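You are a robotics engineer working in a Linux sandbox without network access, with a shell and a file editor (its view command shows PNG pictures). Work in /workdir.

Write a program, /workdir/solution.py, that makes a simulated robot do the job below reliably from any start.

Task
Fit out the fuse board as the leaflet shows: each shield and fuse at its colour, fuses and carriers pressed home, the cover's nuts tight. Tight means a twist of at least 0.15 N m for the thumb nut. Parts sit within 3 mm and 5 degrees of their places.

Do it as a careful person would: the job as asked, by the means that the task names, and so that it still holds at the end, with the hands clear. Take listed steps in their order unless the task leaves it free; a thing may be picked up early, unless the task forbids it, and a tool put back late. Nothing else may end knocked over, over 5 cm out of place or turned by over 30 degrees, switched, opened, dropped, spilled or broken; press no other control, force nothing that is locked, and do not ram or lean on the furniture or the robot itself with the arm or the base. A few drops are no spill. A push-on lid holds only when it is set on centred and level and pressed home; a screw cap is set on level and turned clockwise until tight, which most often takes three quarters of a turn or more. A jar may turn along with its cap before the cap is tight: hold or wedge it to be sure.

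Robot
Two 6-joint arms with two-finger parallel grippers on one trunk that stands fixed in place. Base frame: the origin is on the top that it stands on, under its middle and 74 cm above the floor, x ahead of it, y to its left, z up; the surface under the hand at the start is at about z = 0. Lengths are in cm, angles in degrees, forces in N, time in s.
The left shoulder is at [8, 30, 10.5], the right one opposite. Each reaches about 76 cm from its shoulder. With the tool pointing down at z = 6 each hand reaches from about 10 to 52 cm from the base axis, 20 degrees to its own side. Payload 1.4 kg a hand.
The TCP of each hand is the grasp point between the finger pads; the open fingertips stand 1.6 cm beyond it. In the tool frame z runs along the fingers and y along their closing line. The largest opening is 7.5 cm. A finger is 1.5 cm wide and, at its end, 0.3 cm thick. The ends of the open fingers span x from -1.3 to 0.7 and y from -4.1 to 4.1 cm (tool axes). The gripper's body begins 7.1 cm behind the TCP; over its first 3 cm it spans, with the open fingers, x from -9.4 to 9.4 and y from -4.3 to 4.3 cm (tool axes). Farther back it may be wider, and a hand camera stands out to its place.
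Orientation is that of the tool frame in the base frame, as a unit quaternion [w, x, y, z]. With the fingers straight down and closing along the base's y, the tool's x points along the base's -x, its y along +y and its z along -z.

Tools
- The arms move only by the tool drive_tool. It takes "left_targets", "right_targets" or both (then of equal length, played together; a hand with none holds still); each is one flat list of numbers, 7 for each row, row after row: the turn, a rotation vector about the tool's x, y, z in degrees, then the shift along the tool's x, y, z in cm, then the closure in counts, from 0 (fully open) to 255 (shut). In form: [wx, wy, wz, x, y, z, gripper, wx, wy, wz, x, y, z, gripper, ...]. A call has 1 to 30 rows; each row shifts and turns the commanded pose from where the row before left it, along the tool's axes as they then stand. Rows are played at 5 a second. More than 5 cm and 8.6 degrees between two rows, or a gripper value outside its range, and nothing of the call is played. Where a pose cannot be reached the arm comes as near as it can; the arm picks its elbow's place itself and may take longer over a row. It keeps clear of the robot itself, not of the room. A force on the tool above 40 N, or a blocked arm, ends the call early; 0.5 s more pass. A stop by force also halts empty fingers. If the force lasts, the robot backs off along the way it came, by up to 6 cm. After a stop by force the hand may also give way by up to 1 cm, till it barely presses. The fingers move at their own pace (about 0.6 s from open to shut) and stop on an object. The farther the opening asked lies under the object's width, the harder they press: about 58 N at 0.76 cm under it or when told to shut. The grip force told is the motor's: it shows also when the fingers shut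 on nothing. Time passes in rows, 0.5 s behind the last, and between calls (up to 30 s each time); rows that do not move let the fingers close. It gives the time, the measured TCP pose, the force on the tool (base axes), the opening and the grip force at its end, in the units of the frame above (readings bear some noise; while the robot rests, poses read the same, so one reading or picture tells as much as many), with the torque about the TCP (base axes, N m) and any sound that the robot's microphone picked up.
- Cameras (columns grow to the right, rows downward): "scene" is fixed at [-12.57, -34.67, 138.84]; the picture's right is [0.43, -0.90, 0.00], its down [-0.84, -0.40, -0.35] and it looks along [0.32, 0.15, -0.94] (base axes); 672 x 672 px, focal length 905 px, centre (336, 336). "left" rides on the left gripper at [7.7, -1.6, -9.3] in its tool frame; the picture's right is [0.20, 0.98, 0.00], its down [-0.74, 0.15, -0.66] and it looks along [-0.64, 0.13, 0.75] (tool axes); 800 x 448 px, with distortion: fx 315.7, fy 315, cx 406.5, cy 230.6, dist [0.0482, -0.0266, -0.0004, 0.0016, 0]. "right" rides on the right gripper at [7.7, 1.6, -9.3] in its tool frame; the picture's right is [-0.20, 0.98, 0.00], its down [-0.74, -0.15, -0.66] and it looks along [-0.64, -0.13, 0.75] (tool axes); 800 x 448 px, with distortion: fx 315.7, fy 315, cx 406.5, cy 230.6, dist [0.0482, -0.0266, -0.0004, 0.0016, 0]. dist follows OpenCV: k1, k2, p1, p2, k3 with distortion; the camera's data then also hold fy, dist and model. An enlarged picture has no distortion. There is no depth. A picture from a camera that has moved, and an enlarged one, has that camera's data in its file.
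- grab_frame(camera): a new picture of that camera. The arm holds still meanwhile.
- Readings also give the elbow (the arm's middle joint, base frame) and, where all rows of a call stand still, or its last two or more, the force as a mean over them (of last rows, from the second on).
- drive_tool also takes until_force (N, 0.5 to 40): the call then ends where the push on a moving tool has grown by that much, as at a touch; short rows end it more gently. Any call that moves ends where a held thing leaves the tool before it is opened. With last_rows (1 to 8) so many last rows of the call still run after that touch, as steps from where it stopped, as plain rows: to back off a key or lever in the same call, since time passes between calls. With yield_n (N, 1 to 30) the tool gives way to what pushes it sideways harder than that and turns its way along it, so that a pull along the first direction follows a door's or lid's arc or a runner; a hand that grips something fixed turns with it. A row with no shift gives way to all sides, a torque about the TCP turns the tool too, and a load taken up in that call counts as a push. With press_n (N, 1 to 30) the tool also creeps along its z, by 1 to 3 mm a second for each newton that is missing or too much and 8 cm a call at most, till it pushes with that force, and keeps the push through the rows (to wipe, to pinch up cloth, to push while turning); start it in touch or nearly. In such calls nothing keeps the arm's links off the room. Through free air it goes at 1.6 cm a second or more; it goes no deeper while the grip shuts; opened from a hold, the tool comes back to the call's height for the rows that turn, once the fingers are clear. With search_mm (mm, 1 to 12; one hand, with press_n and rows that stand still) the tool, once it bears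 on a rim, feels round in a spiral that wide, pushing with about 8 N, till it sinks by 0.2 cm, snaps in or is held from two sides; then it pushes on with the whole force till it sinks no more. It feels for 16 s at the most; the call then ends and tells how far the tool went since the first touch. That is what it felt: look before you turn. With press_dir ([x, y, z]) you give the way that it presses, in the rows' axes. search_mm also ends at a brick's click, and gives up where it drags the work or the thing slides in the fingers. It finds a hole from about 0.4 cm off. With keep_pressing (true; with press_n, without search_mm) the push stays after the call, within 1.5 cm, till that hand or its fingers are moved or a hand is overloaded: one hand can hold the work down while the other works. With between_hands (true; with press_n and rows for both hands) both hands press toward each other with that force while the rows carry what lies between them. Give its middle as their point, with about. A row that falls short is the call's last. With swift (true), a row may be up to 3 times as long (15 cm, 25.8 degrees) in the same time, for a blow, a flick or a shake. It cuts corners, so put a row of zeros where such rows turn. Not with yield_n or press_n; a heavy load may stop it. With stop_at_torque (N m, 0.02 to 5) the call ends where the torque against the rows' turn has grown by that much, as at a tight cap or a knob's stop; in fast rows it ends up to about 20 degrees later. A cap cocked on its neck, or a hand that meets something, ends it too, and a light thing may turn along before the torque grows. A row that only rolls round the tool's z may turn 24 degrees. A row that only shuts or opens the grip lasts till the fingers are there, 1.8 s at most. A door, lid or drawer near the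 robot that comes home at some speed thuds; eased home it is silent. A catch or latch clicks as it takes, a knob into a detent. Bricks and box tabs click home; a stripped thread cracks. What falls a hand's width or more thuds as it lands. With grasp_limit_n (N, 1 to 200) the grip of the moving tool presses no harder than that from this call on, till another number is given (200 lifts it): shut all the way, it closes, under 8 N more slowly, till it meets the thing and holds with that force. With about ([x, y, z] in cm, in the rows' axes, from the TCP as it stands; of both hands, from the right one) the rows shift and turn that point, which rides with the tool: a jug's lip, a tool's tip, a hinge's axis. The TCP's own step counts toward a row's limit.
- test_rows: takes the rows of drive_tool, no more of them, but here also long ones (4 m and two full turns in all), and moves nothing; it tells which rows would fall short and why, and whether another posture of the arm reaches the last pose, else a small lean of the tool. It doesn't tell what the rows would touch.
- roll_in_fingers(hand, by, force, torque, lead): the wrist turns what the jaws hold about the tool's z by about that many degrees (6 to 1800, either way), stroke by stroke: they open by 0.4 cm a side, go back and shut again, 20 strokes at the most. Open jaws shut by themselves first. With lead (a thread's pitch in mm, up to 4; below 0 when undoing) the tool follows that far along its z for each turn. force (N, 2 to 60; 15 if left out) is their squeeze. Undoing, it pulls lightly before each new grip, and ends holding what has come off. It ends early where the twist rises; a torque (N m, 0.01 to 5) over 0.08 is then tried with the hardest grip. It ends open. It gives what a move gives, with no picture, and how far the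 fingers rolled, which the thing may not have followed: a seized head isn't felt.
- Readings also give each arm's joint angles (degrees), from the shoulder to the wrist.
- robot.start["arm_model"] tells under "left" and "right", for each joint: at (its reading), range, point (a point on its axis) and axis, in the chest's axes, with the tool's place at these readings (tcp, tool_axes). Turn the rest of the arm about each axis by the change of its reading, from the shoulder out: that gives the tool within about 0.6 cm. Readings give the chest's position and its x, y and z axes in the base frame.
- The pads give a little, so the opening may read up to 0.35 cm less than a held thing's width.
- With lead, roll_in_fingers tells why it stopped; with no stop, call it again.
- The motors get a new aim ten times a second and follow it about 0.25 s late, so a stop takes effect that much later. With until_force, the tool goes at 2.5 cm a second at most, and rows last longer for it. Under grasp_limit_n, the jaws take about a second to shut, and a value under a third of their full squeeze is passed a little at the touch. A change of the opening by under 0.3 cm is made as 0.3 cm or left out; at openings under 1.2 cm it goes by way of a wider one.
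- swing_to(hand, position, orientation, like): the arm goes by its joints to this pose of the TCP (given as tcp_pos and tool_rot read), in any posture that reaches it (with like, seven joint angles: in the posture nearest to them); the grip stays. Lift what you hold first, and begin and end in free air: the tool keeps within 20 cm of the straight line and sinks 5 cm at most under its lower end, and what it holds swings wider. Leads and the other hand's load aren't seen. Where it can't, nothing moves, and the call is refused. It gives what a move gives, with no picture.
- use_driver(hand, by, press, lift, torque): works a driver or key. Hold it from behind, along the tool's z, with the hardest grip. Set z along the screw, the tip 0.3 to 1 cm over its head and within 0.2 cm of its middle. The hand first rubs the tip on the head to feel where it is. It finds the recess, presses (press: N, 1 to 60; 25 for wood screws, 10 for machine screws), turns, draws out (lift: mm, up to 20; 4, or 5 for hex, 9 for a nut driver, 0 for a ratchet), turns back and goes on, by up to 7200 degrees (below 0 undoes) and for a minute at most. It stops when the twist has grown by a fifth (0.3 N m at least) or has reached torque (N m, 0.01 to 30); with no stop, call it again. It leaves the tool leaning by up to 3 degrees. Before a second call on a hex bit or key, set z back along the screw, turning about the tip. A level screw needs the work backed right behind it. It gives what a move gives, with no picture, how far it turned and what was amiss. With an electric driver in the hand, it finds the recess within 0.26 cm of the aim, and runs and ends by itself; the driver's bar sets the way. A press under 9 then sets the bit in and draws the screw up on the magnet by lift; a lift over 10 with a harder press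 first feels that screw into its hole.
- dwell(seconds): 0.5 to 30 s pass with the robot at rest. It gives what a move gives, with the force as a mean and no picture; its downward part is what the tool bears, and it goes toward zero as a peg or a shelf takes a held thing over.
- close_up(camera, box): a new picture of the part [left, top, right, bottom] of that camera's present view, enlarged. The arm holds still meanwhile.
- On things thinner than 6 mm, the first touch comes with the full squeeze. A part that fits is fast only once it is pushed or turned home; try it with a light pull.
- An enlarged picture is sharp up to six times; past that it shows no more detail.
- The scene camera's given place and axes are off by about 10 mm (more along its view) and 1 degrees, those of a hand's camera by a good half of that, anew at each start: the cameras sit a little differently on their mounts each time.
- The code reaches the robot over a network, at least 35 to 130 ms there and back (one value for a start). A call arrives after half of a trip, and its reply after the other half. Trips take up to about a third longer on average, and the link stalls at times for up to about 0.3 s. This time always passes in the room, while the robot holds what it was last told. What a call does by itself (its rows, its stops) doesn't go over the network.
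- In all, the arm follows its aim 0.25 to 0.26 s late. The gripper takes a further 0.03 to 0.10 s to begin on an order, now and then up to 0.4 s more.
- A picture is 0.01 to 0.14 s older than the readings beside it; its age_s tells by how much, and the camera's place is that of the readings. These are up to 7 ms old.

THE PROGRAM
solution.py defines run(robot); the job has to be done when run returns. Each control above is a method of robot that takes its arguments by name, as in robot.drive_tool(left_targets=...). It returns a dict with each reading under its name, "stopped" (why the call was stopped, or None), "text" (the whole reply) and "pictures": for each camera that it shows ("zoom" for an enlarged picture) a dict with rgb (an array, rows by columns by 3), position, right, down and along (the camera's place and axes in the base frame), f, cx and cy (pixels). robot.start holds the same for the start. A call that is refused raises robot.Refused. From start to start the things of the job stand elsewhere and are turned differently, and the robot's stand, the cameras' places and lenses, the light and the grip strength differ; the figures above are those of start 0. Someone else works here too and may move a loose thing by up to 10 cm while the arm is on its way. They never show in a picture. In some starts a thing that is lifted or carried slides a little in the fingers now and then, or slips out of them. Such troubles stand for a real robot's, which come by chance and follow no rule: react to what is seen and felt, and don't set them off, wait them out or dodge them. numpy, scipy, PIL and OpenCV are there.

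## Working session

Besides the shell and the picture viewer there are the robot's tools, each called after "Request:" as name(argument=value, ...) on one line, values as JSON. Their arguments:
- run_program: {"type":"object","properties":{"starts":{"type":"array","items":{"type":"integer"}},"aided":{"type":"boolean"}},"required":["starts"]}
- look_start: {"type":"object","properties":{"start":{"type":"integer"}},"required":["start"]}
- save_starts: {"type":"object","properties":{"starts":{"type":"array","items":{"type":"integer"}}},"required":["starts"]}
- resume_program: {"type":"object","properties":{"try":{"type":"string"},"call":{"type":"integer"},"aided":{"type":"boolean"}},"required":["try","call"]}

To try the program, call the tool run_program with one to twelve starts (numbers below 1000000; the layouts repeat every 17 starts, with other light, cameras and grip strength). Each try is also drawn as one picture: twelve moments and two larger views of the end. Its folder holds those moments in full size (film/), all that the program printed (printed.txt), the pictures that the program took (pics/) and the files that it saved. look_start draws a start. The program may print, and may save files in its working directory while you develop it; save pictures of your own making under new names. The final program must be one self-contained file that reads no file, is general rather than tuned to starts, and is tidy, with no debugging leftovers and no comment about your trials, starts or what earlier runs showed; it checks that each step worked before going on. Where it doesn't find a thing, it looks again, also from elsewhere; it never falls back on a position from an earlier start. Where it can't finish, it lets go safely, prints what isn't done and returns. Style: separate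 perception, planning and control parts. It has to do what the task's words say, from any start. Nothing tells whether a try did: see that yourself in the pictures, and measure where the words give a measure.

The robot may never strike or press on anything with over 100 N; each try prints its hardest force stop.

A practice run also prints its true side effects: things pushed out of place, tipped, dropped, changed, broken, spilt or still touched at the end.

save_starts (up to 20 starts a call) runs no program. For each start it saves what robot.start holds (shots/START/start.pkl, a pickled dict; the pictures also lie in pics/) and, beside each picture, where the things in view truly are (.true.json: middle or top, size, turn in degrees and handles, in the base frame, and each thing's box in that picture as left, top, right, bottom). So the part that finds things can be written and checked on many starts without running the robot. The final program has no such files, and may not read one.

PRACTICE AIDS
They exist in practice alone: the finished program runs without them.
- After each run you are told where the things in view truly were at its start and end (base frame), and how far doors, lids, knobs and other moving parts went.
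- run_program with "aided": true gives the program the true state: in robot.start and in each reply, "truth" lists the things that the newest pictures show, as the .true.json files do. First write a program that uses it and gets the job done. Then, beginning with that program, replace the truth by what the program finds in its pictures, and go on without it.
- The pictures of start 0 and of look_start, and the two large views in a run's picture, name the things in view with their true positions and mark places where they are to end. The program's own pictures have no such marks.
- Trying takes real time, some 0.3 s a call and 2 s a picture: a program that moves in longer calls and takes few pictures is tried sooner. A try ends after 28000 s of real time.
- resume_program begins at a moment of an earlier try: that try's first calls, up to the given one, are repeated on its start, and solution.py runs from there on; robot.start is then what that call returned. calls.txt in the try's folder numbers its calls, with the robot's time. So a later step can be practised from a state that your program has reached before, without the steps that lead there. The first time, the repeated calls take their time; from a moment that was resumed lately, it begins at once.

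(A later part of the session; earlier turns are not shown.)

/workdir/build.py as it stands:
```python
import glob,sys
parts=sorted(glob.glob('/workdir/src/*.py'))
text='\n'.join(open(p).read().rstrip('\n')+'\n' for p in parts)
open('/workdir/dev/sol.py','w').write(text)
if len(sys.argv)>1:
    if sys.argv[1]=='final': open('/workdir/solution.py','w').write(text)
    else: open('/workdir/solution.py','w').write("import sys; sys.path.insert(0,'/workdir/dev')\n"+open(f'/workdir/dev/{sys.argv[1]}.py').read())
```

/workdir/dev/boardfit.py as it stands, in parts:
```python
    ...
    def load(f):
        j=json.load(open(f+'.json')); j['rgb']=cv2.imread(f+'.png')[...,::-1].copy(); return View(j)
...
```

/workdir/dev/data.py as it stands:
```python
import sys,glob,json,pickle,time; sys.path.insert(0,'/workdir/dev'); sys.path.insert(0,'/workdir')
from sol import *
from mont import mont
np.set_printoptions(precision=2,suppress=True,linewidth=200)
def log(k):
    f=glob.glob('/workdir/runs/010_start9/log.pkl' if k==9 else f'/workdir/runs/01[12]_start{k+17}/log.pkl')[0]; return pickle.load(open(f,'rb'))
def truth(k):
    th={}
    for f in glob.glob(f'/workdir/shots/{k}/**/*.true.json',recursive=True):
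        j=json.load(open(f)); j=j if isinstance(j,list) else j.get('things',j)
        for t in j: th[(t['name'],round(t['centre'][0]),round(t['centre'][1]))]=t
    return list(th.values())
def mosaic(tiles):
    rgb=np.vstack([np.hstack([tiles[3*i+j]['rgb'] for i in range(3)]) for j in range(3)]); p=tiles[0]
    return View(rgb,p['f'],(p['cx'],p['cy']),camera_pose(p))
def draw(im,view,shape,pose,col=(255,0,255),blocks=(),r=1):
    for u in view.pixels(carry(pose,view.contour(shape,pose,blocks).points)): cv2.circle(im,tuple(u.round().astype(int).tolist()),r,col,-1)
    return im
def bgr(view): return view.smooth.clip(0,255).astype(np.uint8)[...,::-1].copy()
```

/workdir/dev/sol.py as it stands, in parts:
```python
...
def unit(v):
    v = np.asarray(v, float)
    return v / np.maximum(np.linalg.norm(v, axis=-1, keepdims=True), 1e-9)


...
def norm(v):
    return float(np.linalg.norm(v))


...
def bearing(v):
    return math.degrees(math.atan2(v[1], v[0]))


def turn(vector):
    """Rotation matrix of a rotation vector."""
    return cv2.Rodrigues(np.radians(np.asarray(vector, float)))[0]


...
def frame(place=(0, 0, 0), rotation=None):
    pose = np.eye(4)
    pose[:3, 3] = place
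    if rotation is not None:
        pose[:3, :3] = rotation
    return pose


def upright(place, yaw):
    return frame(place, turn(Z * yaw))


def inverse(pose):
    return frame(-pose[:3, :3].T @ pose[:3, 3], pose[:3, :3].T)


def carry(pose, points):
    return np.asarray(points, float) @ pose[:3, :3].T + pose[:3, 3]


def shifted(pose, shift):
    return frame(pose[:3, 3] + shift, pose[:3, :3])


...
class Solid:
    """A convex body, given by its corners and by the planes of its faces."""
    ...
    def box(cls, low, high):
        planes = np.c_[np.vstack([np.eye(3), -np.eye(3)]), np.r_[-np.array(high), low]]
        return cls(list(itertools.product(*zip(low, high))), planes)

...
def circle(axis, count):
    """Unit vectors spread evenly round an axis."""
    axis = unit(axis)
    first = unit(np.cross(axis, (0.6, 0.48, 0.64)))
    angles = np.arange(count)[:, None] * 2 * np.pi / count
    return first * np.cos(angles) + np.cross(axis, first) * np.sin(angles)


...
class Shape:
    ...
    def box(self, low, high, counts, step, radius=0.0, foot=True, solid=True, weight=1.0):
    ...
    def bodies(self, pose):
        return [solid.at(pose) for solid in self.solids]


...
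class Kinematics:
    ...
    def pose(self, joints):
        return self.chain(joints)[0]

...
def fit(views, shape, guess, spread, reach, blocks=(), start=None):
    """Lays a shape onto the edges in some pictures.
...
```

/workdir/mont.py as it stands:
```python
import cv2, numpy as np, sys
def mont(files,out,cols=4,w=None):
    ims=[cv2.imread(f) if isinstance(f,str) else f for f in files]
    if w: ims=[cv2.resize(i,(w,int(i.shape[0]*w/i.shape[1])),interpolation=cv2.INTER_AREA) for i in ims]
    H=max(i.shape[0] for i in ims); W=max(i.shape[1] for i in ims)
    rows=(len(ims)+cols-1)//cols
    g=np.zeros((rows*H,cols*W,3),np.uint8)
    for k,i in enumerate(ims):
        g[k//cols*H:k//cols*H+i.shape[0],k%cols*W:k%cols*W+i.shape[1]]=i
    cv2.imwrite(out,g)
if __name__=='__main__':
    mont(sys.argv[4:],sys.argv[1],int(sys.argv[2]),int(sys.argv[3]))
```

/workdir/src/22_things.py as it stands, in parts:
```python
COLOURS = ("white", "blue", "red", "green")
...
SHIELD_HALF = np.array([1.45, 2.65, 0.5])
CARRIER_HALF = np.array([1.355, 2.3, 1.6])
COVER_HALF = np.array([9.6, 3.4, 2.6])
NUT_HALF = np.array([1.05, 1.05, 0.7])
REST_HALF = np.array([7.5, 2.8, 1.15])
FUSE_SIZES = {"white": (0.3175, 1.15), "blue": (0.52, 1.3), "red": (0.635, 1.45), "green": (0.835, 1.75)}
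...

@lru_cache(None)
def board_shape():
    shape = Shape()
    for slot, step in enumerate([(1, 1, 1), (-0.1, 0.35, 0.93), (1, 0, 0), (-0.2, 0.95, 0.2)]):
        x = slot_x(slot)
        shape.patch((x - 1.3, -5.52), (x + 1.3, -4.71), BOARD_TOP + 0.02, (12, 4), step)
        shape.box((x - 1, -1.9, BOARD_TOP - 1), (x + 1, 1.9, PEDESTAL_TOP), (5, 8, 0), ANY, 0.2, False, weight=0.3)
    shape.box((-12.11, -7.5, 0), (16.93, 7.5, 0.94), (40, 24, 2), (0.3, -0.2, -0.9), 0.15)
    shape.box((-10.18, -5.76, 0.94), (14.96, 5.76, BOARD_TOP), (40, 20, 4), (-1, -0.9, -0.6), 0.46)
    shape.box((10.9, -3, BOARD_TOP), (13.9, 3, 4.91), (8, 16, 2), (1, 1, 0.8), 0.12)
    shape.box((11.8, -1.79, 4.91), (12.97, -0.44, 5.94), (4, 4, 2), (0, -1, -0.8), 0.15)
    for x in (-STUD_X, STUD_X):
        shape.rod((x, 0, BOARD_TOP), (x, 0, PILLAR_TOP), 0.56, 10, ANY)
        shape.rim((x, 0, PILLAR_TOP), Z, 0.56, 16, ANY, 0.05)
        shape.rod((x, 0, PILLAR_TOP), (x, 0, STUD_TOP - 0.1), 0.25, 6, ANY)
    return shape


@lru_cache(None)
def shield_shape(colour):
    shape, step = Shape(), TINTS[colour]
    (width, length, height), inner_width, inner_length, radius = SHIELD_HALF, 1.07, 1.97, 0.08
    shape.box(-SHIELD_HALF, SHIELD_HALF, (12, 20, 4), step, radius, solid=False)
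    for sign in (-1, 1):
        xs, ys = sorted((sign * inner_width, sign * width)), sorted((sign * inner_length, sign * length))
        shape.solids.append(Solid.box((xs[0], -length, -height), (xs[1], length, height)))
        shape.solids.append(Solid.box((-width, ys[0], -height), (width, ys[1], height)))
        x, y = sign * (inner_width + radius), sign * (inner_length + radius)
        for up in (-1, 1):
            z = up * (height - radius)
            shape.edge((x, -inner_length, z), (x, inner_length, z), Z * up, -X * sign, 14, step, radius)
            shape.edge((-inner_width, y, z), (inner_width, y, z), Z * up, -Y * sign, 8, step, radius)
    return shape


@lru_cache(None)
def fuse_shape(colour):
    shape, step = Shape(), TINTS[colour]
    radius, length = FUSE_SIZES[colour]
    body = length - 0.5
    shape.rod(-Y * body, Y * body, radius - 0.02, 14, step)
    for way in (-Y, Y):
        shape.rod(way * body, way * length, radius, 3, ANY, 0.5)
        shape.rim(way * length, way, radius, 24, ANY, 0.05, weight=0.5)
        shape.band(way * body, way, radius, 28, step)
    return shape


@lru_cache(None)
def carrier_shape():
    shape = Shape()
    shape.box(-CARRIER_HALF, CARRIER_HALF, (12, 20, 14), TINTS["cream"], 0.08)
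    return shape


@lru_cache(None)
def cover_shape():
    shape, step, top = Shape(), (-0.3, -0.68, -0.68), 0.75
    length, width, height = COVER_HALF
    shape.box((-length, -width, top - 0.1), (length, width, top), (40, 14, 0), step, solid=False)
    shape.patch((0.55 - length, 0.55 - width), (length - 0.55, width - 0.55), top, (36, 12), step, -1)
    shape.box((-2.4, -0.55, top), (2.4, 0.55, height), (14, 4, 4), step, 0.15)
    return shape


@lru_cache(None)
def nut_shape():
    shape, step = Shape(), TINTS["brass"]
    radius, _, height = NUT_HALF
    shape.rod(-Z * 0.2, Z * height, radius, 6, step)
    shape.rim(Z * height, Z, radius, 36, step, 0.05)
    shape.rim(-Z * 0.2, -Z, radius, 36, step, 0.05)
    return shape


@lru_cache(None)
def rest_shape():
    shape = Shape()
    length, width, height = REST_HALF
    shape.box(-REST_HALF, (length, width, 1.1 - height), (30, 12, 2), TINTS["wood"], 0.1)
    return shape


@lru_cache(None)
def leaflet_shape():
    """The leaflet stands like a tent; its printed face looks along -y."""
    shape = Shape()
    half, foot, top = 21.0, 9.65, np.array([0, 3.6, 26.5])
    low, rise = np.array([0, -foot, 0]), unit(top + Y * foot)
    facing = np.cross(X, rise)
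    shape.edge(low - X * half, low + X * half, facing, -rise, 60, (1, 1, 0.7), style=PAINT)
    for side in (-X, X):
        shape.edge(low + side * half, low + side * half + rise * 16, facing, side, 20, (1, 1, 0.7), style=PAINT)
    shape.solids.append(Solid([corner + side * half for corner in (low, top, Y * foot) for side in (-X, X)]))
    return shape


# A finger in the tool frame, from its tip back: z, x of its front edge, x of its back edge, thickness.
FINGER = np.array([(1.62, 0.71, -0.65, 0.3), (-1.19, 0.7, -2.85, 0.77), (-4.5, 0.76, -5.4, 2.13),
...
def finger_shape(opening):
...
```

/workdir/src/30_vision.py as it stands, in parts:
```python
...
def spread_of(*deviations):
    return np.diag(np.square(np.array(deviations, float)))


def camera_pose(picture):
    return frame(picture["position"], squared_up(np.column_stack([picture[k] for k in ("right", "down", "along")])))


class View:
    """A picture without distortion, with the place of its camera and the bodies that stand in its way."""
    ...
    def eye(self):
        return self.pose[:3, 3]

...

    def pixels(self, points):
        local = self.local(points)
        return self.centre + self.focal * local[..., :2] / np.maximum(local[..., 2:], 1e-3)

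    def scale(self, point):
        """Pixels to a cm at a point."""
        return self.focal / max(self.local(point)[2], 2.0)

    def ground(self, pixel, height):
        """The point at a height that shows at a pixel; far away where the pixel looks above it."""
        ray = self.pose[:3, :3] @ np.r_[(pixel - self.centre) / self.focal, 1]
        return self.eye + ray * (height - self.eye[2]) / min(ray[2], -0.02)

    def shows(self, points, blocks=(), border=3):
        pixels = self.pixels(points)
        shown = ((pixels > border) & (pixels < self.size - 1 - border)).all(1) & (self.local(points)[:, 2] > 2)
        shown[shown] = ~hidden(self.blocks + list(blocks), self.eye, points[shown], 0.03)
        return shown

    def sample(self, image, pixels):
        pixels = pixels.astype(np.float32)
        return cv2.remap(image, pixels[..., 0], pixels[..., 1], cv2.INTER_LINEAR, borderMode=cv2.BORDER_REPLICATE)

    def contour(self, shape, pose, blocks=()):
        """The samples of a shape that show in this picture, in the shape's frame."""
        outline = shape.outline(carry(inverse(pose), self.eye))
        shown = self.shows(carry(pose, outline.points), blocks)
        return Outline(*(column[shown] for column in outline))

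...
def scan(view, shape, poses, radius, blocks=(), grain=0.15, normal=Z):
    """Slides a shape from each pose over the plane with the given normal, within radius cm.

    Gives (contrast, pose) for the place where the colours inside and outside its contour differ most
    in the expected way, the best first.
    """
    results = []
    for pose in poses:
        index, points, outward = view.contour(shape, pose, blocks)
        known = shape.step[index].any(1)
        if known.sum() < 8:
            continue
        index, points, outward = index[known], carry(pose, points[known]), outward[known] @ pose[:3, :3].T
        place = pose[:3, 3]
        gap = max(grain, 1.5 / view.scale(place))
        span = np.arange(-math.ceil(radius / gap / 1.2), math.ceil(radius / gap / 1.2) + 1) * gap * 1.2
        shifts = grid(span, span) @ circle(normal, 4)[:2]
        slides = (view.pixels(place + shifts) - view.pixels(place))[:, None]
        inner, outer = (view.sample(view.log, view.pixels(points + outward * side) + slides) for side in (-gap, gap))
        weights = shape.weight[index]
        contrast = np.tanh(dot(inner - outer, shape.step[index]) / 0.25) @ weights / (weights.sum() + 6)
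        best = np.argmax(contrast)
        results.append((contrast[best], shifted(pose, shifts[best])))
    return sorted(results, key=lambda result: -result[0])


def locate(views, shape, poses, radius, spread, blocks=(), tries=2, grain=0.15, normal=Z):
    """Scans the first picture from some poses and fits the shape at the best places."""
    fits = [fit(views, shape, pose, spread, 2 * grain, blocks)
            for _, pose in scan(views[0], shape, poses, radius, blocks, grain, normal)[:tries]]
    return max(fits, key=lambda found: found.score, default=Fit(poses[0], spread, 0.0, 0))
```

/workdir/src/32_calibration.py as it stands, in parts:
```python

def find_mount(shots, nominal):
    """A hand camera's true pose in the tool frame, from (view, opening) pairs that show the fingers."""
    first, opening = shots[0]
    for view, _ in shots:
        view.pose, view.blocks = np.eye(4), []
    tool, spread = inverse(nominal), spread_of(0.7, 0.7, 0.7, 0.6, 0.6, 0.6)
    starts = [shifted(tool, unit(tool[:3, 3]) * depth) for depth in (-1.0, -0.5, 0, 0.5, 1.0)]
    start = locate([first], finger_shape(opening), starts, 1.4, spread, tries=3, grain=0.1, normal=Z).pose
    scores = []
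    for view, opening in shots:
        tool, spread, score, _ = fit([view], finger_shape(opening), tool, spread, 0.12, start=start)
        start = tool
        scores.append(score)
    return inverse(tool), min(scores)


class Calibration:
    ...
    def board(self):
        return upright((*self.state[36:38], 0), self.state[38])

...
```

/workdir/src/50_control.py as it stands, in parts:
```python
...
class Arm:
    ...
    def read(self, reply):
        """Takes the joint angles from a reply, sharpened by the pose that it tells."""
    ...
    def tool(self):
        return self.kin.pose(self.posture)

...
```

View /workdir/v/a.png

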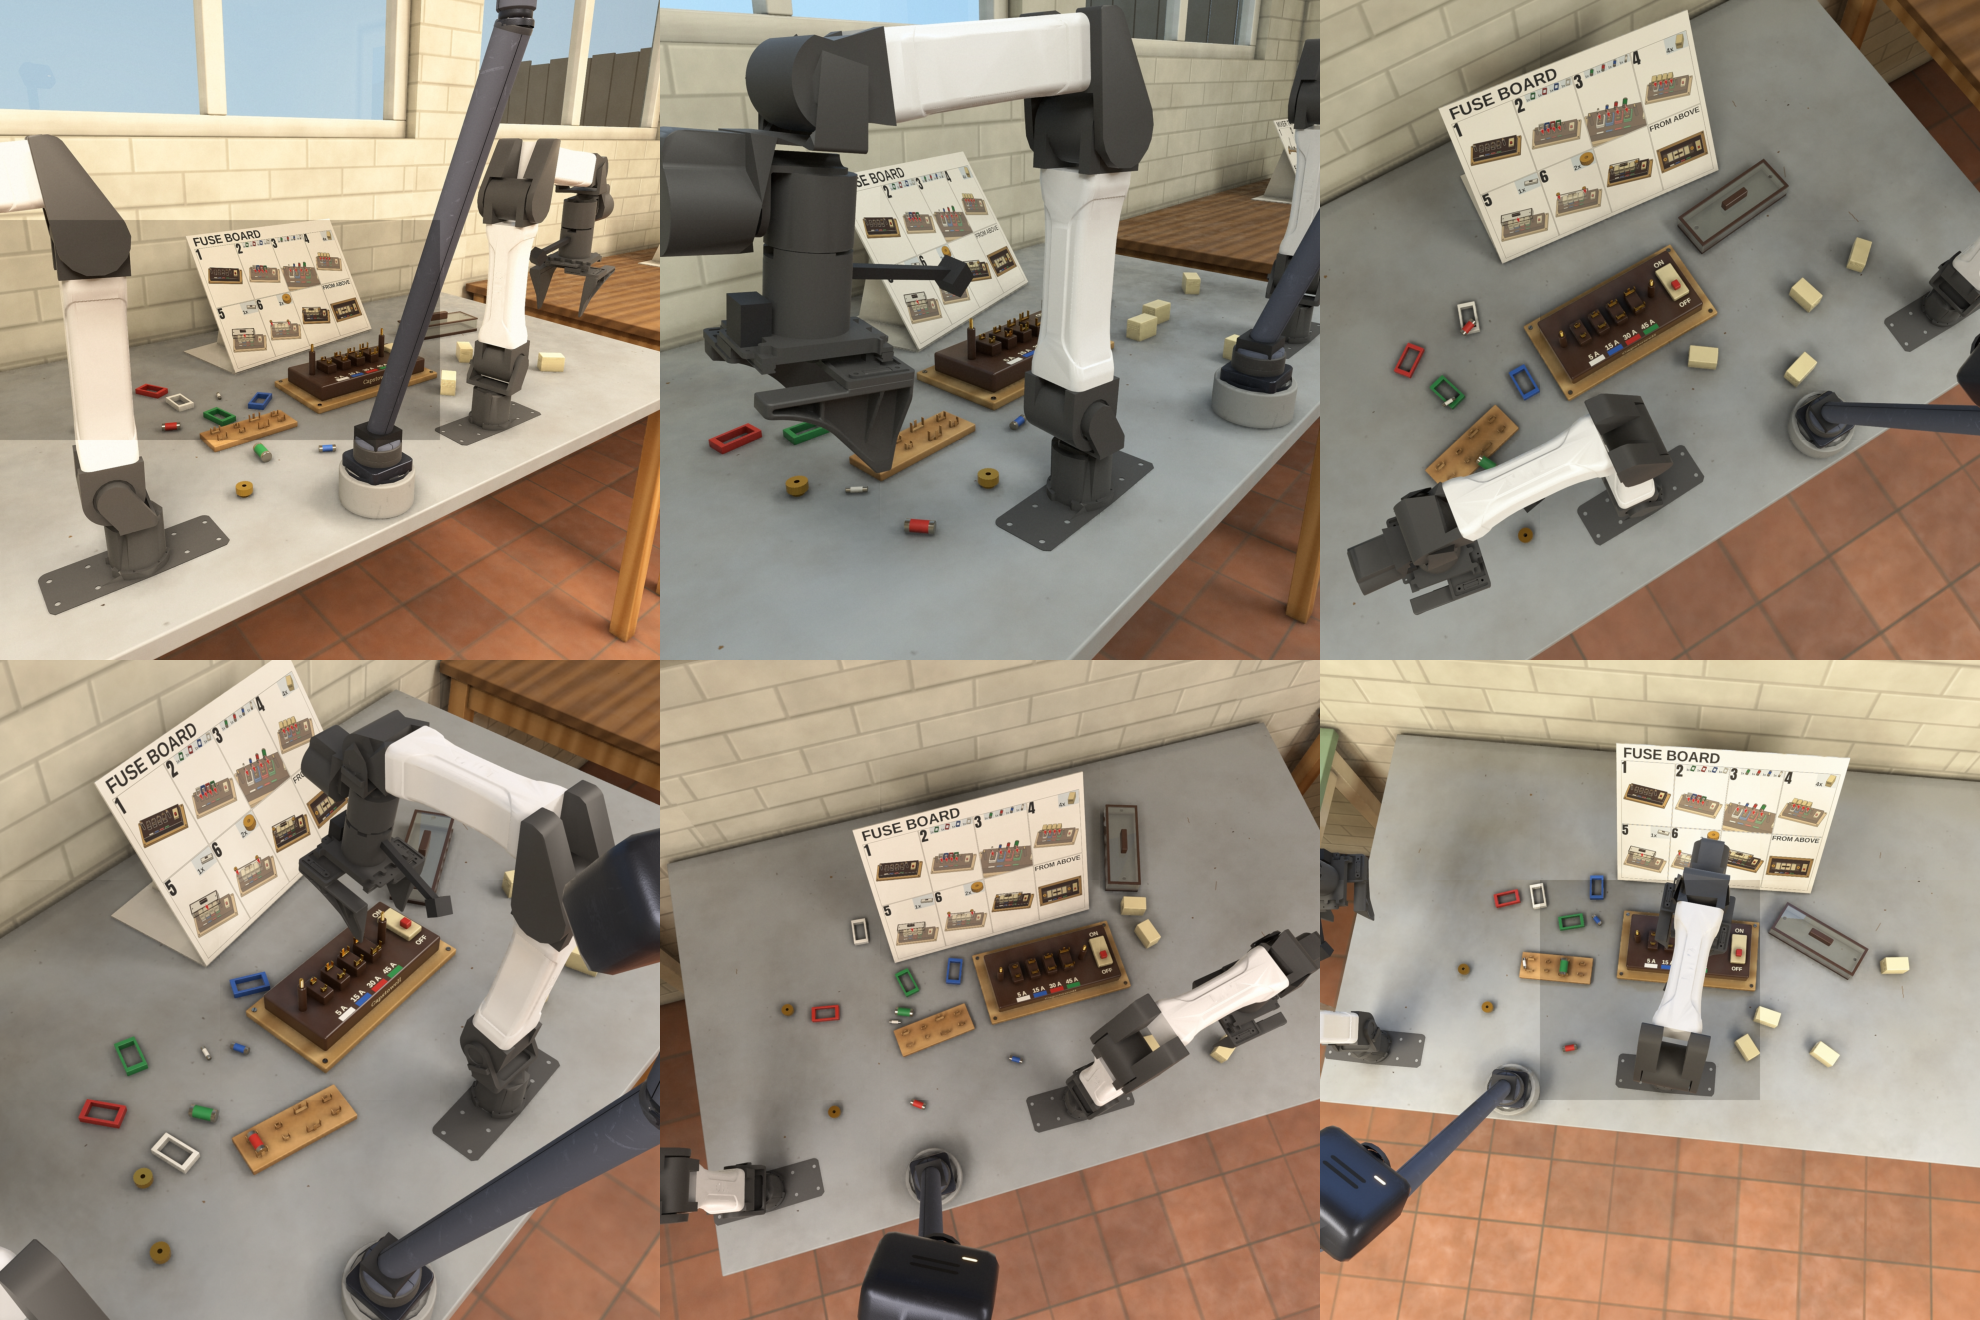

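```bash
cd /workdir; python3 - <<'E'
import re
p='src/30_vision.py'; s=open(p).read()
s=s.replace("""        slides = (view.pixels(place + shifts) - view.pixels(place))[:, None]
        inner, outer = (view.sample(view.log, view.pixels(points + outward * side) + slides) for side in (-gap, gap))
""","""        slides = (shifts @ view.pose[:3, :3]).astype(np.float32)[:, None]
        inner, outer = (view.sample(view.log, view.project(view.local(points + outward * side).astype(np.float32) + slides))
                        for side in (-gap, gap))
""")
s=s.replace("""    def pixels(self, points):
        local = self.local(points)
        return self.centre + self.focal * local[..., :2] / np.maximum(local[..., 2:], 1e-3)
""","""    def project(self, local):
        return local[..., :2] * (self.focal / np.maximum(local[..., 2:], 1e-3)) + self.centre.astype(local.dtype)

    def pixels(self, points):
        return self.project(self.local(points))
""")
open(p,'w').write(s)
p='src/32_calibration.py'; s=open(p).read()
s=s.replace("""    tool, spread = inverse(nominal), spread_of(0.7, 0.7, 0.7, 0.6, 0.6, 0.6)
    starts = [shifted(tool, unit(tool[:3, 3]) * depth) for depth in (-1.0, -0.5, 0, 0.5, 1.0)]
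    start = locate([first], finger_shape(opening), starts, 1.4, spread, tries=3, grain=0.1, normal=Z).pose
""","""    tool = inverse(nominal)
    spread = camera_doubt(np.eye(4), tool, 0.6)
    starts = [shifted(tool, Z * depth) for depth in np.arange(-2.4, 2.5, 0.4)]
    start = locate([first], finger_shape(opening), starts, 1.6, spread, tries=3, grain=0.1).pose
""")
s=s.replace('''def find_mount''','''def camera_doubt(camera, pose, size):
    """The covariance of where a thing seems to be, seen by a camera whose mount is off by about size."""
    between = inverse(pose) @ camera
    rotation, place = between[:3, :3], between[:3, 3]
    effect = np.block([[rotation, np.radians(np.cross(place, rotation.T).T)], [np.zeros((3, 3)), rotation]])
    return effect @ spread_of(0.7, 0.7, 1.6, 0.8, 0.8, 0.8) @ effect.T * size ** 2


def find_mount''')
open(p,'w').write(s)
p='src/22_things.py'; s=open(p).read()
s=s.replace('''# A finger in the tool frame''','''class Kind:
    """One sort of thing: its shape, its colour, and how high its middle is when it lies on the table."""

    def __init__(self, family, colour, shape, half, count=1):
        self.family, self.colour, self.shape, self.half, self.count = family, colour, shape, np.array(half), count
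        self.name = "%s %s" % (colour, family) if family in ("shield", "fuse") else family
        self.height = 0.0 if family in ("board", "leaflet") else self.half[2]
        self.solids = shape.solids if family in ("board", "leaflet", "shield") else [Solid.box(-self.half, self.half)]


BOARD = Kind("board", "brown", board_shape(), (14.5, 7.5, 5))
LEAFLET = Kind("leaflet", "white", leaflet_shape(), (21, 9.65, 13))
REST = Kind("rest", "wood", rest_shape(), REST_HALF)
SHIELDS = [Kind("shield", colour, shield_shape(colour), SHIELD_HALF) for colour in COLOURS]
FUSES = [Kind("fuse", colour, fuse_shape(colour), np.array(FUSE_SIZES[colour])[[0, 1, 0]]) for colour in COLOURS]
CARRIER = Kind("carrier", "cream", carrier_shape(), CARRIER_HALF, 4)
COVER = Kind("cover", "dark", cover_shape(), COVER_HALF)
NUT = Kind("nut", "brass", nut_shape(), NUT_HALF, 2)
LOOSE = [REST, COVER, CARRIER, *SHIELDS, NUT, *FUSES]


# A finger in the tool frame''')
for n in ('board_shape()','shield_shape(colour)','fuse_shape(colour)','carrier_shape()','cover_shape()','nut_shape()','rest_shape()','leaflet_shape()'):
    s=s.replace('@lru_cache(None)\ndef '+n,'def '+n)
open(p,'w').write(s)
E
cat > src/34_detect.py <<'E'

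CELL = 0.2
TABLE = ((0.0, 68.0), (-88.0, 88.0))


def ramp(value, low, high):
    return np.clip((value - low) / (high - low), 0, 1)


def stitch(whole, tiles):
    """One sharp view from a whole picture and from enlargements of its parts, given row by row."""
    count, size = len(tiles), whole["rgb"].shape[0]
    part, rows = size // count, []
    for j, row in enumerate(tiles):
        rows.append([])
        for i, tile in enumerate(row):
            small = cv2.resize(tile["rgb"], (part, part), interpolation=cv2.INTER_AREA) + 1.0
            ratio = (whole["rgb"][j * part:(j + 1) * part, i * part:(i + 1) * part] + 1.0) / small
            rows[-1].append(tile["rgb"] * np.median(ratio, axis=(0, 1)).astype(np.float32))
    first = tiles[0][0]
    rgb = np.vstack([np.hstack(row) for row in rows])
    return View(rgb, first["f"], (first["cx"], first["cy"]), camera_pose(first))


class Plan:
    """A view laid flat onto a level plane, with how much each cell of it shows of each colour."""

    def __init__(self, view, height, around=None, radius=40):
        self.view, self.height = view, height
        limits = np.array(TABLE)
        if around is not None:
            limits = np.clip(np.array(around)[:2, None] + (-radius, radius), limits[:, :1] - 8, limits[:, 1:])
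        self.xs, self.ys = (np.arange(low, high + CELL, CELL) for low, high in limits)
        points = np.stack(np.broadcast_arrays(self.xs[:, None], self.ys[None, :], height), axis=-1)
        local = view.local(points)
        pixels = view.project(local)
        self.shown = (local[..., 2] > 2) & ((pixels > 0) & (pixels < view.size - 1)).all(-1)
        log = view.sample(view.log, pixels)
        light, red, blue = log.mean(-1), log[..., 0] - log[..., 1], log[..., 2] - log[..., 1]
        grey = self.shown & (np.abs(red) < 0.22) & (np.abs(blue) < 0.25)
        if grey.sum() > 100:
            grey &= light > np.percentile(light[grey], 75) - 0.5
            red, blue = red - np.median(red[grey]), blue - np.median(blue[grey])
            grey &= np.hypot(red, blue) < 0.08
        lighter = light - self.surroundings(light, grey)
        self.colours = {
            "white": ramp(lighter, 0.05, 0.2) * ramp(np.hypot(red, blue), 0.2, 0.12),
            "blue": ramp(blue - red, 0.35, 0.6),
            "red": ramp(red, 0.55, 0.8),
            "green": ramp(-red, 0.2, 0.4) * ramp(-blue, 0.0, 0.15),
            "cream": ramp(-blue, 0.07, 0.14) * ramp(-blue, 0.55, 0.45) * ramp(np.abs(red), 0.2, 0.13),
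            "brass": ramp(-blue, 0.45, 0.65) * ramp(red, 0.55, 0.45) * ramp(red, 0.0, 0.1),
            "wood": ramp(-blue, 0.2, 0.35) * ramp(red, 0.1, 0.18) * ramp(red, 0.5, 0.4),
            "brown": ramp(red, 0.08, 0.2) * ramp(-lighter, 0.25, 0.5),
            "dark": ramp(-lighter, 0.2, 0.5) * ramp(red, 0.02, 0.1)}

    @staticmethod
    def surroundings(light, grey):
        """How light the bare table is round each cell."""
        weight = grey.astype(np.float32)
        mean = (light * weight).sum() / (weight.sum() + 1e-3)
        return (blur(light * weight, 3.0) + 0.02 * mean) / (blur(weight, 3.0) + 0.02)

    def spots(self, colour, size, least, most):
        """Places where a patch of the colour, about size cm across, stands out; the clearest first."""
        share = (self.colours[colour] * self.shown).astype(np.float32)
        response = blur(share, 0.35 * size) - blur(share, 0.9 * size)
        window = np.ones((2 * round(0.3 * size / CELL) + 1,) * 2, np.uint8)
        rows, columns = np.nonzero((response == cv2.dilate(response, window)) & (response > least))
        order = np.argsort(-response[rows, columns])[:most]
        return np.c_[self.xs[rows[order]], self.ys[columns[order]], np.full(len(order), self.height)]


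def blur(image, size):
    """A plan blurred over size cm."""
    shrink = max(1, int(size / CELL / 3))
    small = cv2.resize(image, None, fx=1 / shrink, fy=1 / shrink, interpolation=cv2.INTER_AREA)
    small = cv2.GaussianBlur(small, (0, 0), size / CELL / shrink)
    return cv2.resize(small, image.shape[::-1], interpolation=cv2.INTER_CUBIC)


# How to seek each family: size of its patch of colour, least response, yaws to try, radius and grain of the scan.
Search = namedtuple("Search", "size least yaws radius grain")
SEARCHES = {
    "board": Search(16, 0.08, range(-135, -44, 5), 6.0, 0.35),
    "rest": Search(8, 0.08, range(0, 180, 8), 4.0, 0.3),
    "cover": Search(12, 0.025, range(0, 180, 5), 5.0, 0.25),
    "carrier": Search(4, 0.1, range(0, 180, 12), 1.5, 0.18),
    "shield": Search(4.5, 0.05, range(0, 180, 12), 1.5, 0.15),
    "nut": Search(2.2, 0.1, [0], 0.8, 0.12),
    "fuse": Search(1.6, 0.04, range(0, 180, 15), 0.5, 0.1)}
ROUGHLY_FLAT = spread_of(1, 1, 1, 3, 3, 10)


def lying_poses(kind, spot):
    return [upright((*spot[:2], kind.height), yaw) for yaw in SEARCHES[kind.family].yaws]


def leaning_poses(spot):
    return [frame(spot, turn(Z * yaw) @ turn(X * tilt)) for tilt in (30, 60) for yaw in range(0, 360, 24)]


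def identify(views, kind, spot, blocks):
    """The best fit of a kind of thing near a spot."""
    search = SEARCHES[kind.family]
    spot = views[0].ground(views[0].pixels(spot), kind.height) if kind is not BOARD else spot
    spread = spread_of(1, 1, 1.2, 15, 1, 15) if kind.family == "fuse" else ROUGHLY_FLAT
    found = locate(views, kind.shape, lying_poses(kind, spot), search.radius, spread, blocks, 2, search.grain)
    if kind.family == "fuse" and kind.colour != "white" and found.score < 0.7:
        other = locate(views, kind.shape, leaning_poses(spot), search.radius, spread, blocks, 3, search.grain)
        found = max(found, other, key=lambda each: each.score)
    return found


def detect(plan, kind, blocks):
    """Fits of a kind of thing wherever its colour shows in a plan, the best first."""
    search, view = SEARCHES[kind.family], plan.view
    spots = plan.spots(kind.colour, search.size, search.least, 40)
    spots = spots[view.shows(spots, blocks)][:kind.count + 5] if len(spots) else []
    return sorted((identify([view], kind, spot, blocks) for spot in spots), key=lambda found: -found.score)


def find_leaflet(view, board):
    """The leaflet stands somewhere behind the board and faces the robot."""
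    poses = [upright((58, board[1, 3] + aside, 0), yaw) for yaw in range(-120, -59, 4) for aside in (-20, 0, 20)]
    return locate([view], LEAFLET.shape, poses, 13, spread_of(2, 2, 0.3, 1, 1, 4), BOARD.shape.bodies(board), 4, 0.6)

E
python3 build.py; cat > dev/t_board.py <<'E'
from data import *
out={}
for k in range(17):
    L=log(k); row=[]; tl=[t for t in truth(k) if 'leaflet' in t['name']]
    for tiles,_ in L['scene']:
        t0=time.time(); v=stitch(L['start']['pictures']['scene'],[[tiles[3*i+j] for i in range(3)] for j in range(3)]); P=Plan(v,3.5); fs=detect(P,BOARD,[])
        if not fs: row.append('none'); continue
        f=fs[0]; s='%.2f/%.2f %s %.0f'%(f.score,max([g.score for g in fs if norm(g.pose[:3,3]-f.pose[:3,3])>2]+[0]),f.pose[:3,3].round(1),bearing(f.pose[:3,0]))
        l=find_leaflet(v,f.pose); s+=' L %.2f %s %.0f'%(l.score,(l.pose[:2,3]-tl[0]['centre'][:2]).round(1),bearing(l.pose[:3,0])-tl[0]['yaw']) if tl else ''
        row.append(s+' %.0fs'%(time.time()-t0))
    print(k,' | '.join(row),flush=True)
E
cd dev; python3 t_board.py
```

```text
0 0.87/0.11 [ 30.2 -10.8   0.4] -90 L 1.00 [-2.2 -0.8] 0 4s | 0.87/0.10 [ 30.2 -10.8   0.3] -90 L 0.90 [-2.2 -0.8] 0 4s
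1 0.65/0.27 [ 32.1 -19.5  -0.3] -90 L 0.98 [-1.5  1.6] 1 4s | 0.65/0.22 [ 32.1 -19.5  -0.3] -90 L 0.93 [-1.5  1.6] 0 4s
2 0.79/0.00 [28.5  0.6 -1. ] -90 2s | 0.78/0.00 [28.5  0.6 -1. ] -90 2s
3 0.84/0.12 [ 33.9 -29.4  -0. ] -91 L 1.00 [1.6 0.3] -1 4s | 0.62/0.15 [ 33.9 -29.4   0. ] -91 L 0.90 [1.6 0.3] -1 4s
4 0.87/0.00 [31.3 -9.2 -0.9] -89 2s | 0.89/0.00 [31.3 -9.2 -0.9] -89 2s
5 0.88/0.22 [ 32.8 -30.5   0.5] -90 L 1.00 [ 0.5 -0.3] 1 4s | 0.62/0.25 [ 32.8 -30.5   0.4] -90 L 0.81 [ 0.5 -0.3] 1 5s
6 0.88/0.14 [30.  -7.9  2.3] -90 L 0.87 [-1.6  1.4] -1 2s | 0.85/0.14 [30.  -7.9  2.1] -90 L 0.87 [-1.6  1.4] -1 2s
7 0.87/0.17 [ 29.1 -31.3   0.3] -90 L 0.91 [-3.3 -1.1] 1 3s | 0.61/0.23 [ 29.1 -31.3   0.3] -90 L 0.73 [-3.3 -1.1] 1 4s
8 0.88/0.23 [32.7 -1.1  0. ] -90 L 1.00 [ 0.3 -1.1] -0 4s | 0.88/0.19 [32.7 -1.1 -0.1] -90 L 1.00 [ 0.3 -1.1] -0 4s
9 0.39/0.21 [32.8  9.8 -0.1] -90 4s | 0.42/0.21 [32.6  9.9  0. ] -91 3s
10 0.77/0.16 [ 31.2 -28.7   1.8] -90 L 0.99 [-0.3  0.1] -1 3s | 0.74/0.12 [ 31.2 -28.7   1.8] -90 L 0.32 [0.9 2. ] 6 3s
11 0.83/0.20 [31.8 29.5 -0.7] -91 3s | 0.80/0.10 [31.8 29.5 -0.7] -91 3s
12 0.77/0.12 [32.7 -0.  -1.8] -90 L 0.67 [-1.  -1.5] -1 3s | 0.40/0.24 [32.6 -0.1 -1.7] -90 L 0.50 [5.5 4.9] -12 5s
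13 0.75/0.21 [ 33.1 -28.   -1.5] -89 L 0.79 [-0.1  2.7] 0 4s | 0.50/0.22 [ 33.  -28.   -1.4] -89 L 0.59 [-0.1  2.7] 0 5s
14 0.84/0.17 [34.2 21.9 -1.4] -90 4s | 0.63/0.16 [34.2 21.8 -1.4] -90 4s
15 0.82/0.23 [34.  30.5  0.6] -90 3s | 0.81/0.21 [34.  30.5  0.6] -90 3s
16 0.86/0.09 [ 33.  -28.9  -0.5] -89 L 0.88 [0.5 1.4] 1 3s | 0.48/0.08 [ 33.  -29.   -0.5] -89 L 0.61 [0.3 1.4] 1 3s
```

```bash
cd /workdir; cat > dev/t_parts.py <<'E'
from data import *
from multiprocessing import Pool
NAME=lambda k:{'shield':k.colour+' fuse shield','fuse':k.colour+' cartridge fuse','carrier':'fuse carrier','cover':'fuse cover','nut':'thumb nut','rest':'fuse rest'}[k.family]
def job(k):
    cv2.setNumThreads(1); L=log(k); T=truth(k); res=[]
    V=[stitch(L['start']['pictures']['scene'],[[tiles[3*i+j] for i in range(3)] for j in range(3)]) for tiles,_ in L['scene']]
    f=max((detect(Plan(v,3.5),BOARD,[])[0] for v in V),key=lambda f:f.score); B=upright((32.3,f.pose[1,3],0),-90)
    g=fit(V,BOARD.shape,B,camera_doubt(V[0].pose,B,1.5)+spread_of(.1,3,.01,.01,.01,.01)[[1,0,2,3,4,5]][:,[1,0,2,3,4,5]],.3,start=f.pose)
    for v in V: v.pose=B@inverse(g.pose)@v.pose
    l=max((find_leaflet(v,B) for v in V),key=lambda f:f.score); blocks=BOARD.shape.bodies(B)+LEAFLET.shape.bodies(l.pose)
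    for c,v in enumerate(V):
        P=Plan(v,0.9)
        for kind in LOOSE:
            tt=[t for t in T if t['name']==NAME(kind)]
            for f in detect(P,kind,blocks):
                d=[norm(f.pose[:2,3]-t['centre'][:2]) for t in tt]; i=int(np.argmin(d)) if d else -1
                u=v.pixels(f.pose[:3,3]); s=int(v.scale(f.pose[:3,3])*max(2.5,kind.half.max()*1.3)); crop=None
                if f.score>.3:
                    im=cv2.getRectSubPix(bgr(v) if not hasattr(v,'b') else v.b,(2*s,2*s),tuple(map(float,u))); v.b=getattr(v,'b',None) if hasattr(v,'b') else bgr(v); crop=cv2.resize(im,(150,150),interpolation=cv2.INTER_CUBIC)
                    for p in (v.pixels(carry(f.pose,v.contour(kind.shape,f.pose).points))-u+s)*75/s: cv2.circle(crop,tuple(p.round().astype(int).tolist()),0,(255,0,255),-1)
                res.append(dict(k=k,c=c,name=kind.name,i=i,d=d[i] if d else 99,score=f.score,count=f.count,crop=crop,pose=f.pose))
    return res
if __name__=='__main__':
    R=sum(Pool(2).map(job,range(17)),[]); pickle.dump(R,open('/tmp/parts.pkl','wb'))
E
cat > dev/t_parts2.py <<'E'
from t_parts import *
R=pickle.load(open('/tmp/parts.pkl','rb')); ims=[]
def lab(r,t): im=r['crop'].copy(); cv2.putText(im,'%s%d %.2f'%(t,r['k'],r['score']),(2,14),0,.5,(0,255,255),1); cv2.putText(im,r['name'],(2,146),0,.45,(0,255,255),1); return im
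for kind in LOOSE:
    best=[]
    for k in range(17):
        for i,t in enumerate([t for t in truth(k) if t['name']==NAME(kind)]):
            c=[r for r in R if r['k']==k and r['name']==kind.name and r['i']==i and r['d']<3.5]; r=max(c,key=lambda r:r['score'],default=dict(score=0,k=k,d=0,crop=None)); best.append(r)
    best.sort(key=lambda r:r['score']); bad=sorted([r for r in R if r['name']==kind.name and r['d']>3.5],key=lambda r:-r['score'])
    print(kind.name,'true',['%d:%.2f'%(r['k'],r['score']) for r in best[:4]],'med %.2f'%best[len(best)//2]['score'],'maxd %.1f'%max(r['d'] for r in best),'false',['%d:%.2f'%(r['k'],r['score']) for r in bad[:4]])
    ims+=[lab(r,'T') for r in best if r['crop'] is not None][:3]+[lab(r,'F') for r in bad[:3] if r['crop'] is not None]
mont(ims,'/workdir/v/a.png',12)
E
cd dev; time python3 t_parts.py && python3 t_parts2.py
```

```text
rest true ['15:0.49', '11:0.90', '9:0.92', '8:0.94'] med 0.97 maxd 2.1 false ['0:1.00', '0:1.00', '3:1.00', '3:1.00']
cover true ['9:0.00', '1:0.43', '15:0.76', '11:0.79'] med 0.94 maxd 3.1 false ['7:0.56', '3:0.54', '12:0.47', '13:0.46']
carrier true ['1:0.00', '6:0.00', '10:0.00', '10:0.00'] med 0.99 maxd 3.1 false ['6:0.99', '13:0.73', '3:0.73', '6:0.67']
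white shield true ['0:0.00', '1:0.00', '6:0.00', '7:0.00'] med 0.82 maxd 2.0 false ['10:0.64', '5:0.58', '5:0.55', '9:0.54']
blue shield true ['3:0.84', '8:0.90', '10:0.91', '12:0.96'] med 1.00 maxd 2.1 false ['7:0.26', '7:0.26', '0:0.20', '16:0.20']
red shield true ['2:0.89', '16:0.89', '4:0.95', '5:0.96'] med 0.98 maxd 2.2 false ['10:0.48', '10:0.48', '0:0.32', '0:0.32']
green shield true ['7:0.84', '15:0.89', '9:0.93', '1:0.93'] med 0.99 maxd 2.1 false ['6:0.27', '6:0.27', '5:0.25', '5:0.25']
nut true ['2:0.00', '12:0.36', '10:0.42', '11:0.42'] med 0.53 maxd 2.0 false ['8:0.60', '8:0.57', '12:0.51', '12:0.49']
white fuse true ['0:0.00', '1:0.00', '2:0.00', '3:0.00'] med 0.00 maxd 2.6 false ['3:0.80', '13:0.74', '13:0.74', '10:0.72']
blue fuse true ['14:0.00', '8:0.83', '15:0.85', '7:0.86'] med 0.91 maxd 2.2 false ['6:0.88', '13:0.77', '5:0.76', '13:0.76']
red fuse true ['15:0.00', '10:0.83', '0:0.87', '6:0.88'] med 0.94 maxd 2.3 false ['7:0.89', '8:0.85', '13:0.73', '14:0.70']
green fuse true ['11:0.57', '15:0.70', '14:0.70', '9:0.73'] med 0.88 maxd 2.2 false ['11:0.72', '0:0.65', '1:0.54', '1:0.54']
real	3m43.428s
user	6m44.534s
sys	0m3.795s
```

View /workdir/v/a.png

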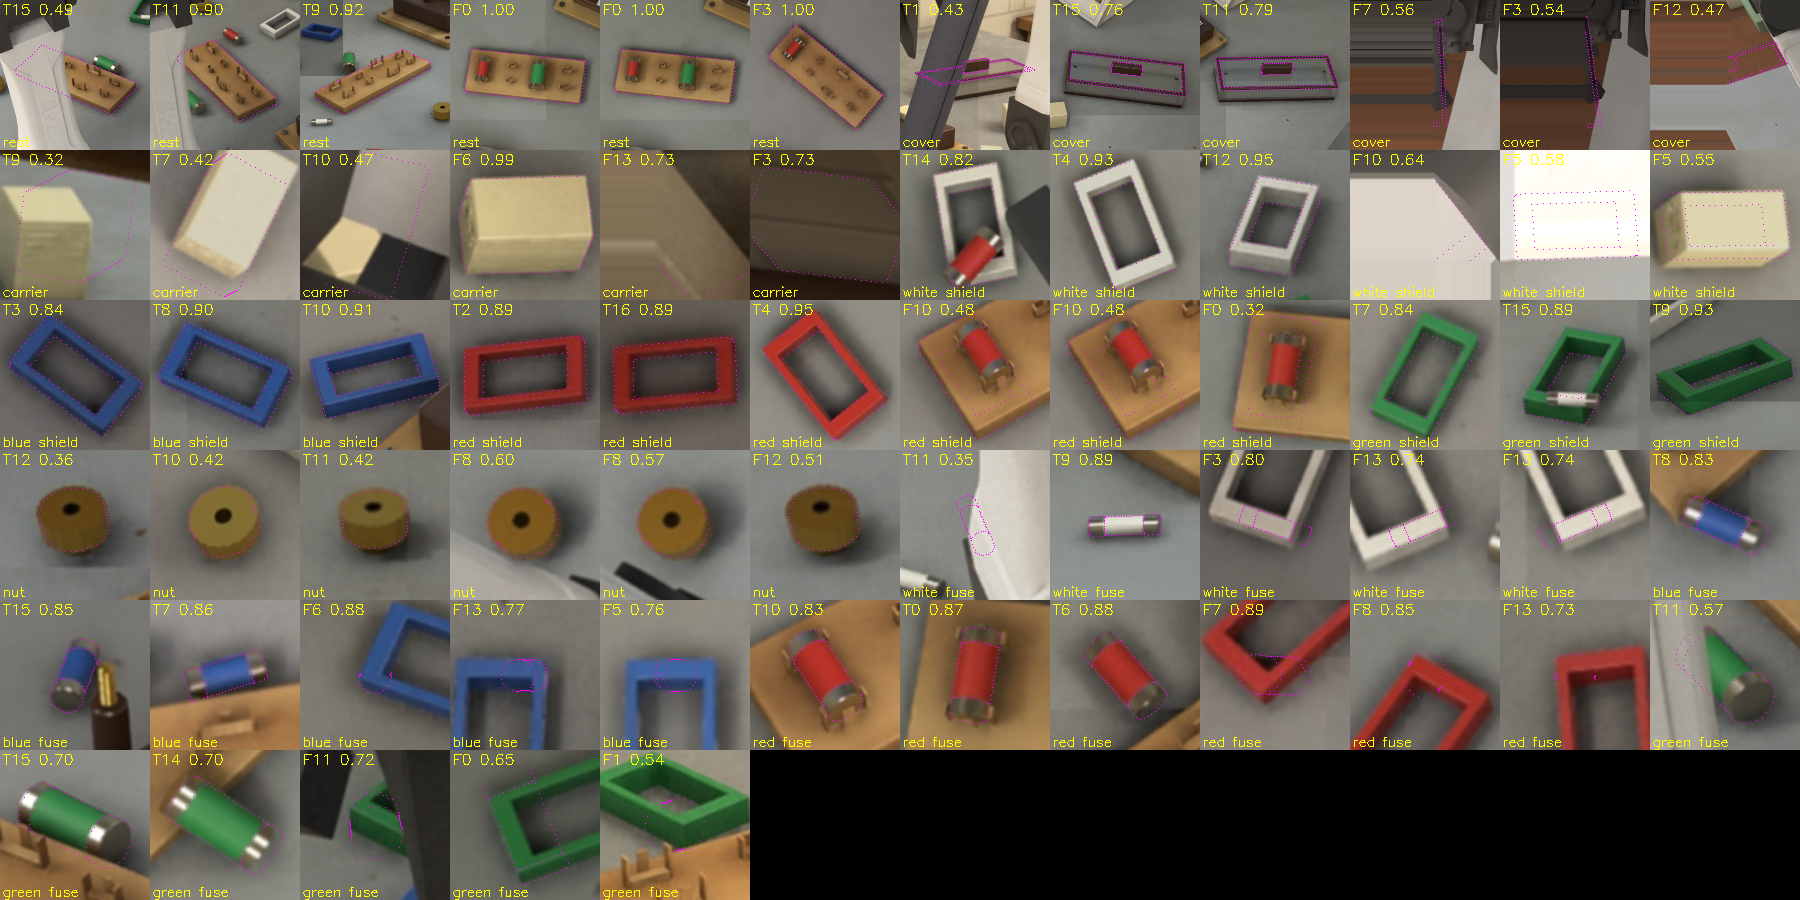

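```bash
cd /workdir; cat > /tmp/a.py <<'E'
import sys; sys.path.insert(0,'/workdir/dev')
from data import *
L=pickle.load(open('/workdir/runs/007_start2/log.pkl','rb'))
print([(i,l['tag'][1]['name'][:9] if isinstance(l['tag'][1],dict) else l['tag'][0],round(l['pic']['f'])) for i,l in enumerate(L)][23:48])
mont([L[i]['pic']['rgb'][...,::-1] for i in(24,26,28,30,42,44)],'/workdir/v/a.png',3,640)
E
python3 /tmp/a.py
```

```text
[(23, 'green car', 1262), (24, 'thumb nut', 1272), (25, 'thumb nut', 1272), (26, 'thumb nut', 1229), (27, 'thumb nut', 1229), (28, 'finger', 303), (29, 'finger', 787), (30, 'finger', 303), (31, 'finger', 787), (32, 'finger', 303), (33, 'finger', 787), (34, 'finger', 303), (35, 'finger', 787), (36, 'finger', 303), (37, 'finger', 787), (38, 'fuse carr', 950), (39, 'fuse carr', 950), (40, 'fuse carr', 950), (41, 'fuse carr', 953), (42, 'fuse cove', 347), (43, 'fuse cove', 347), (44, 'fuse cove', 346), (45, 'fuse cove', 346), (46, 'finger', 303), (47, 'finger', 787)]
```

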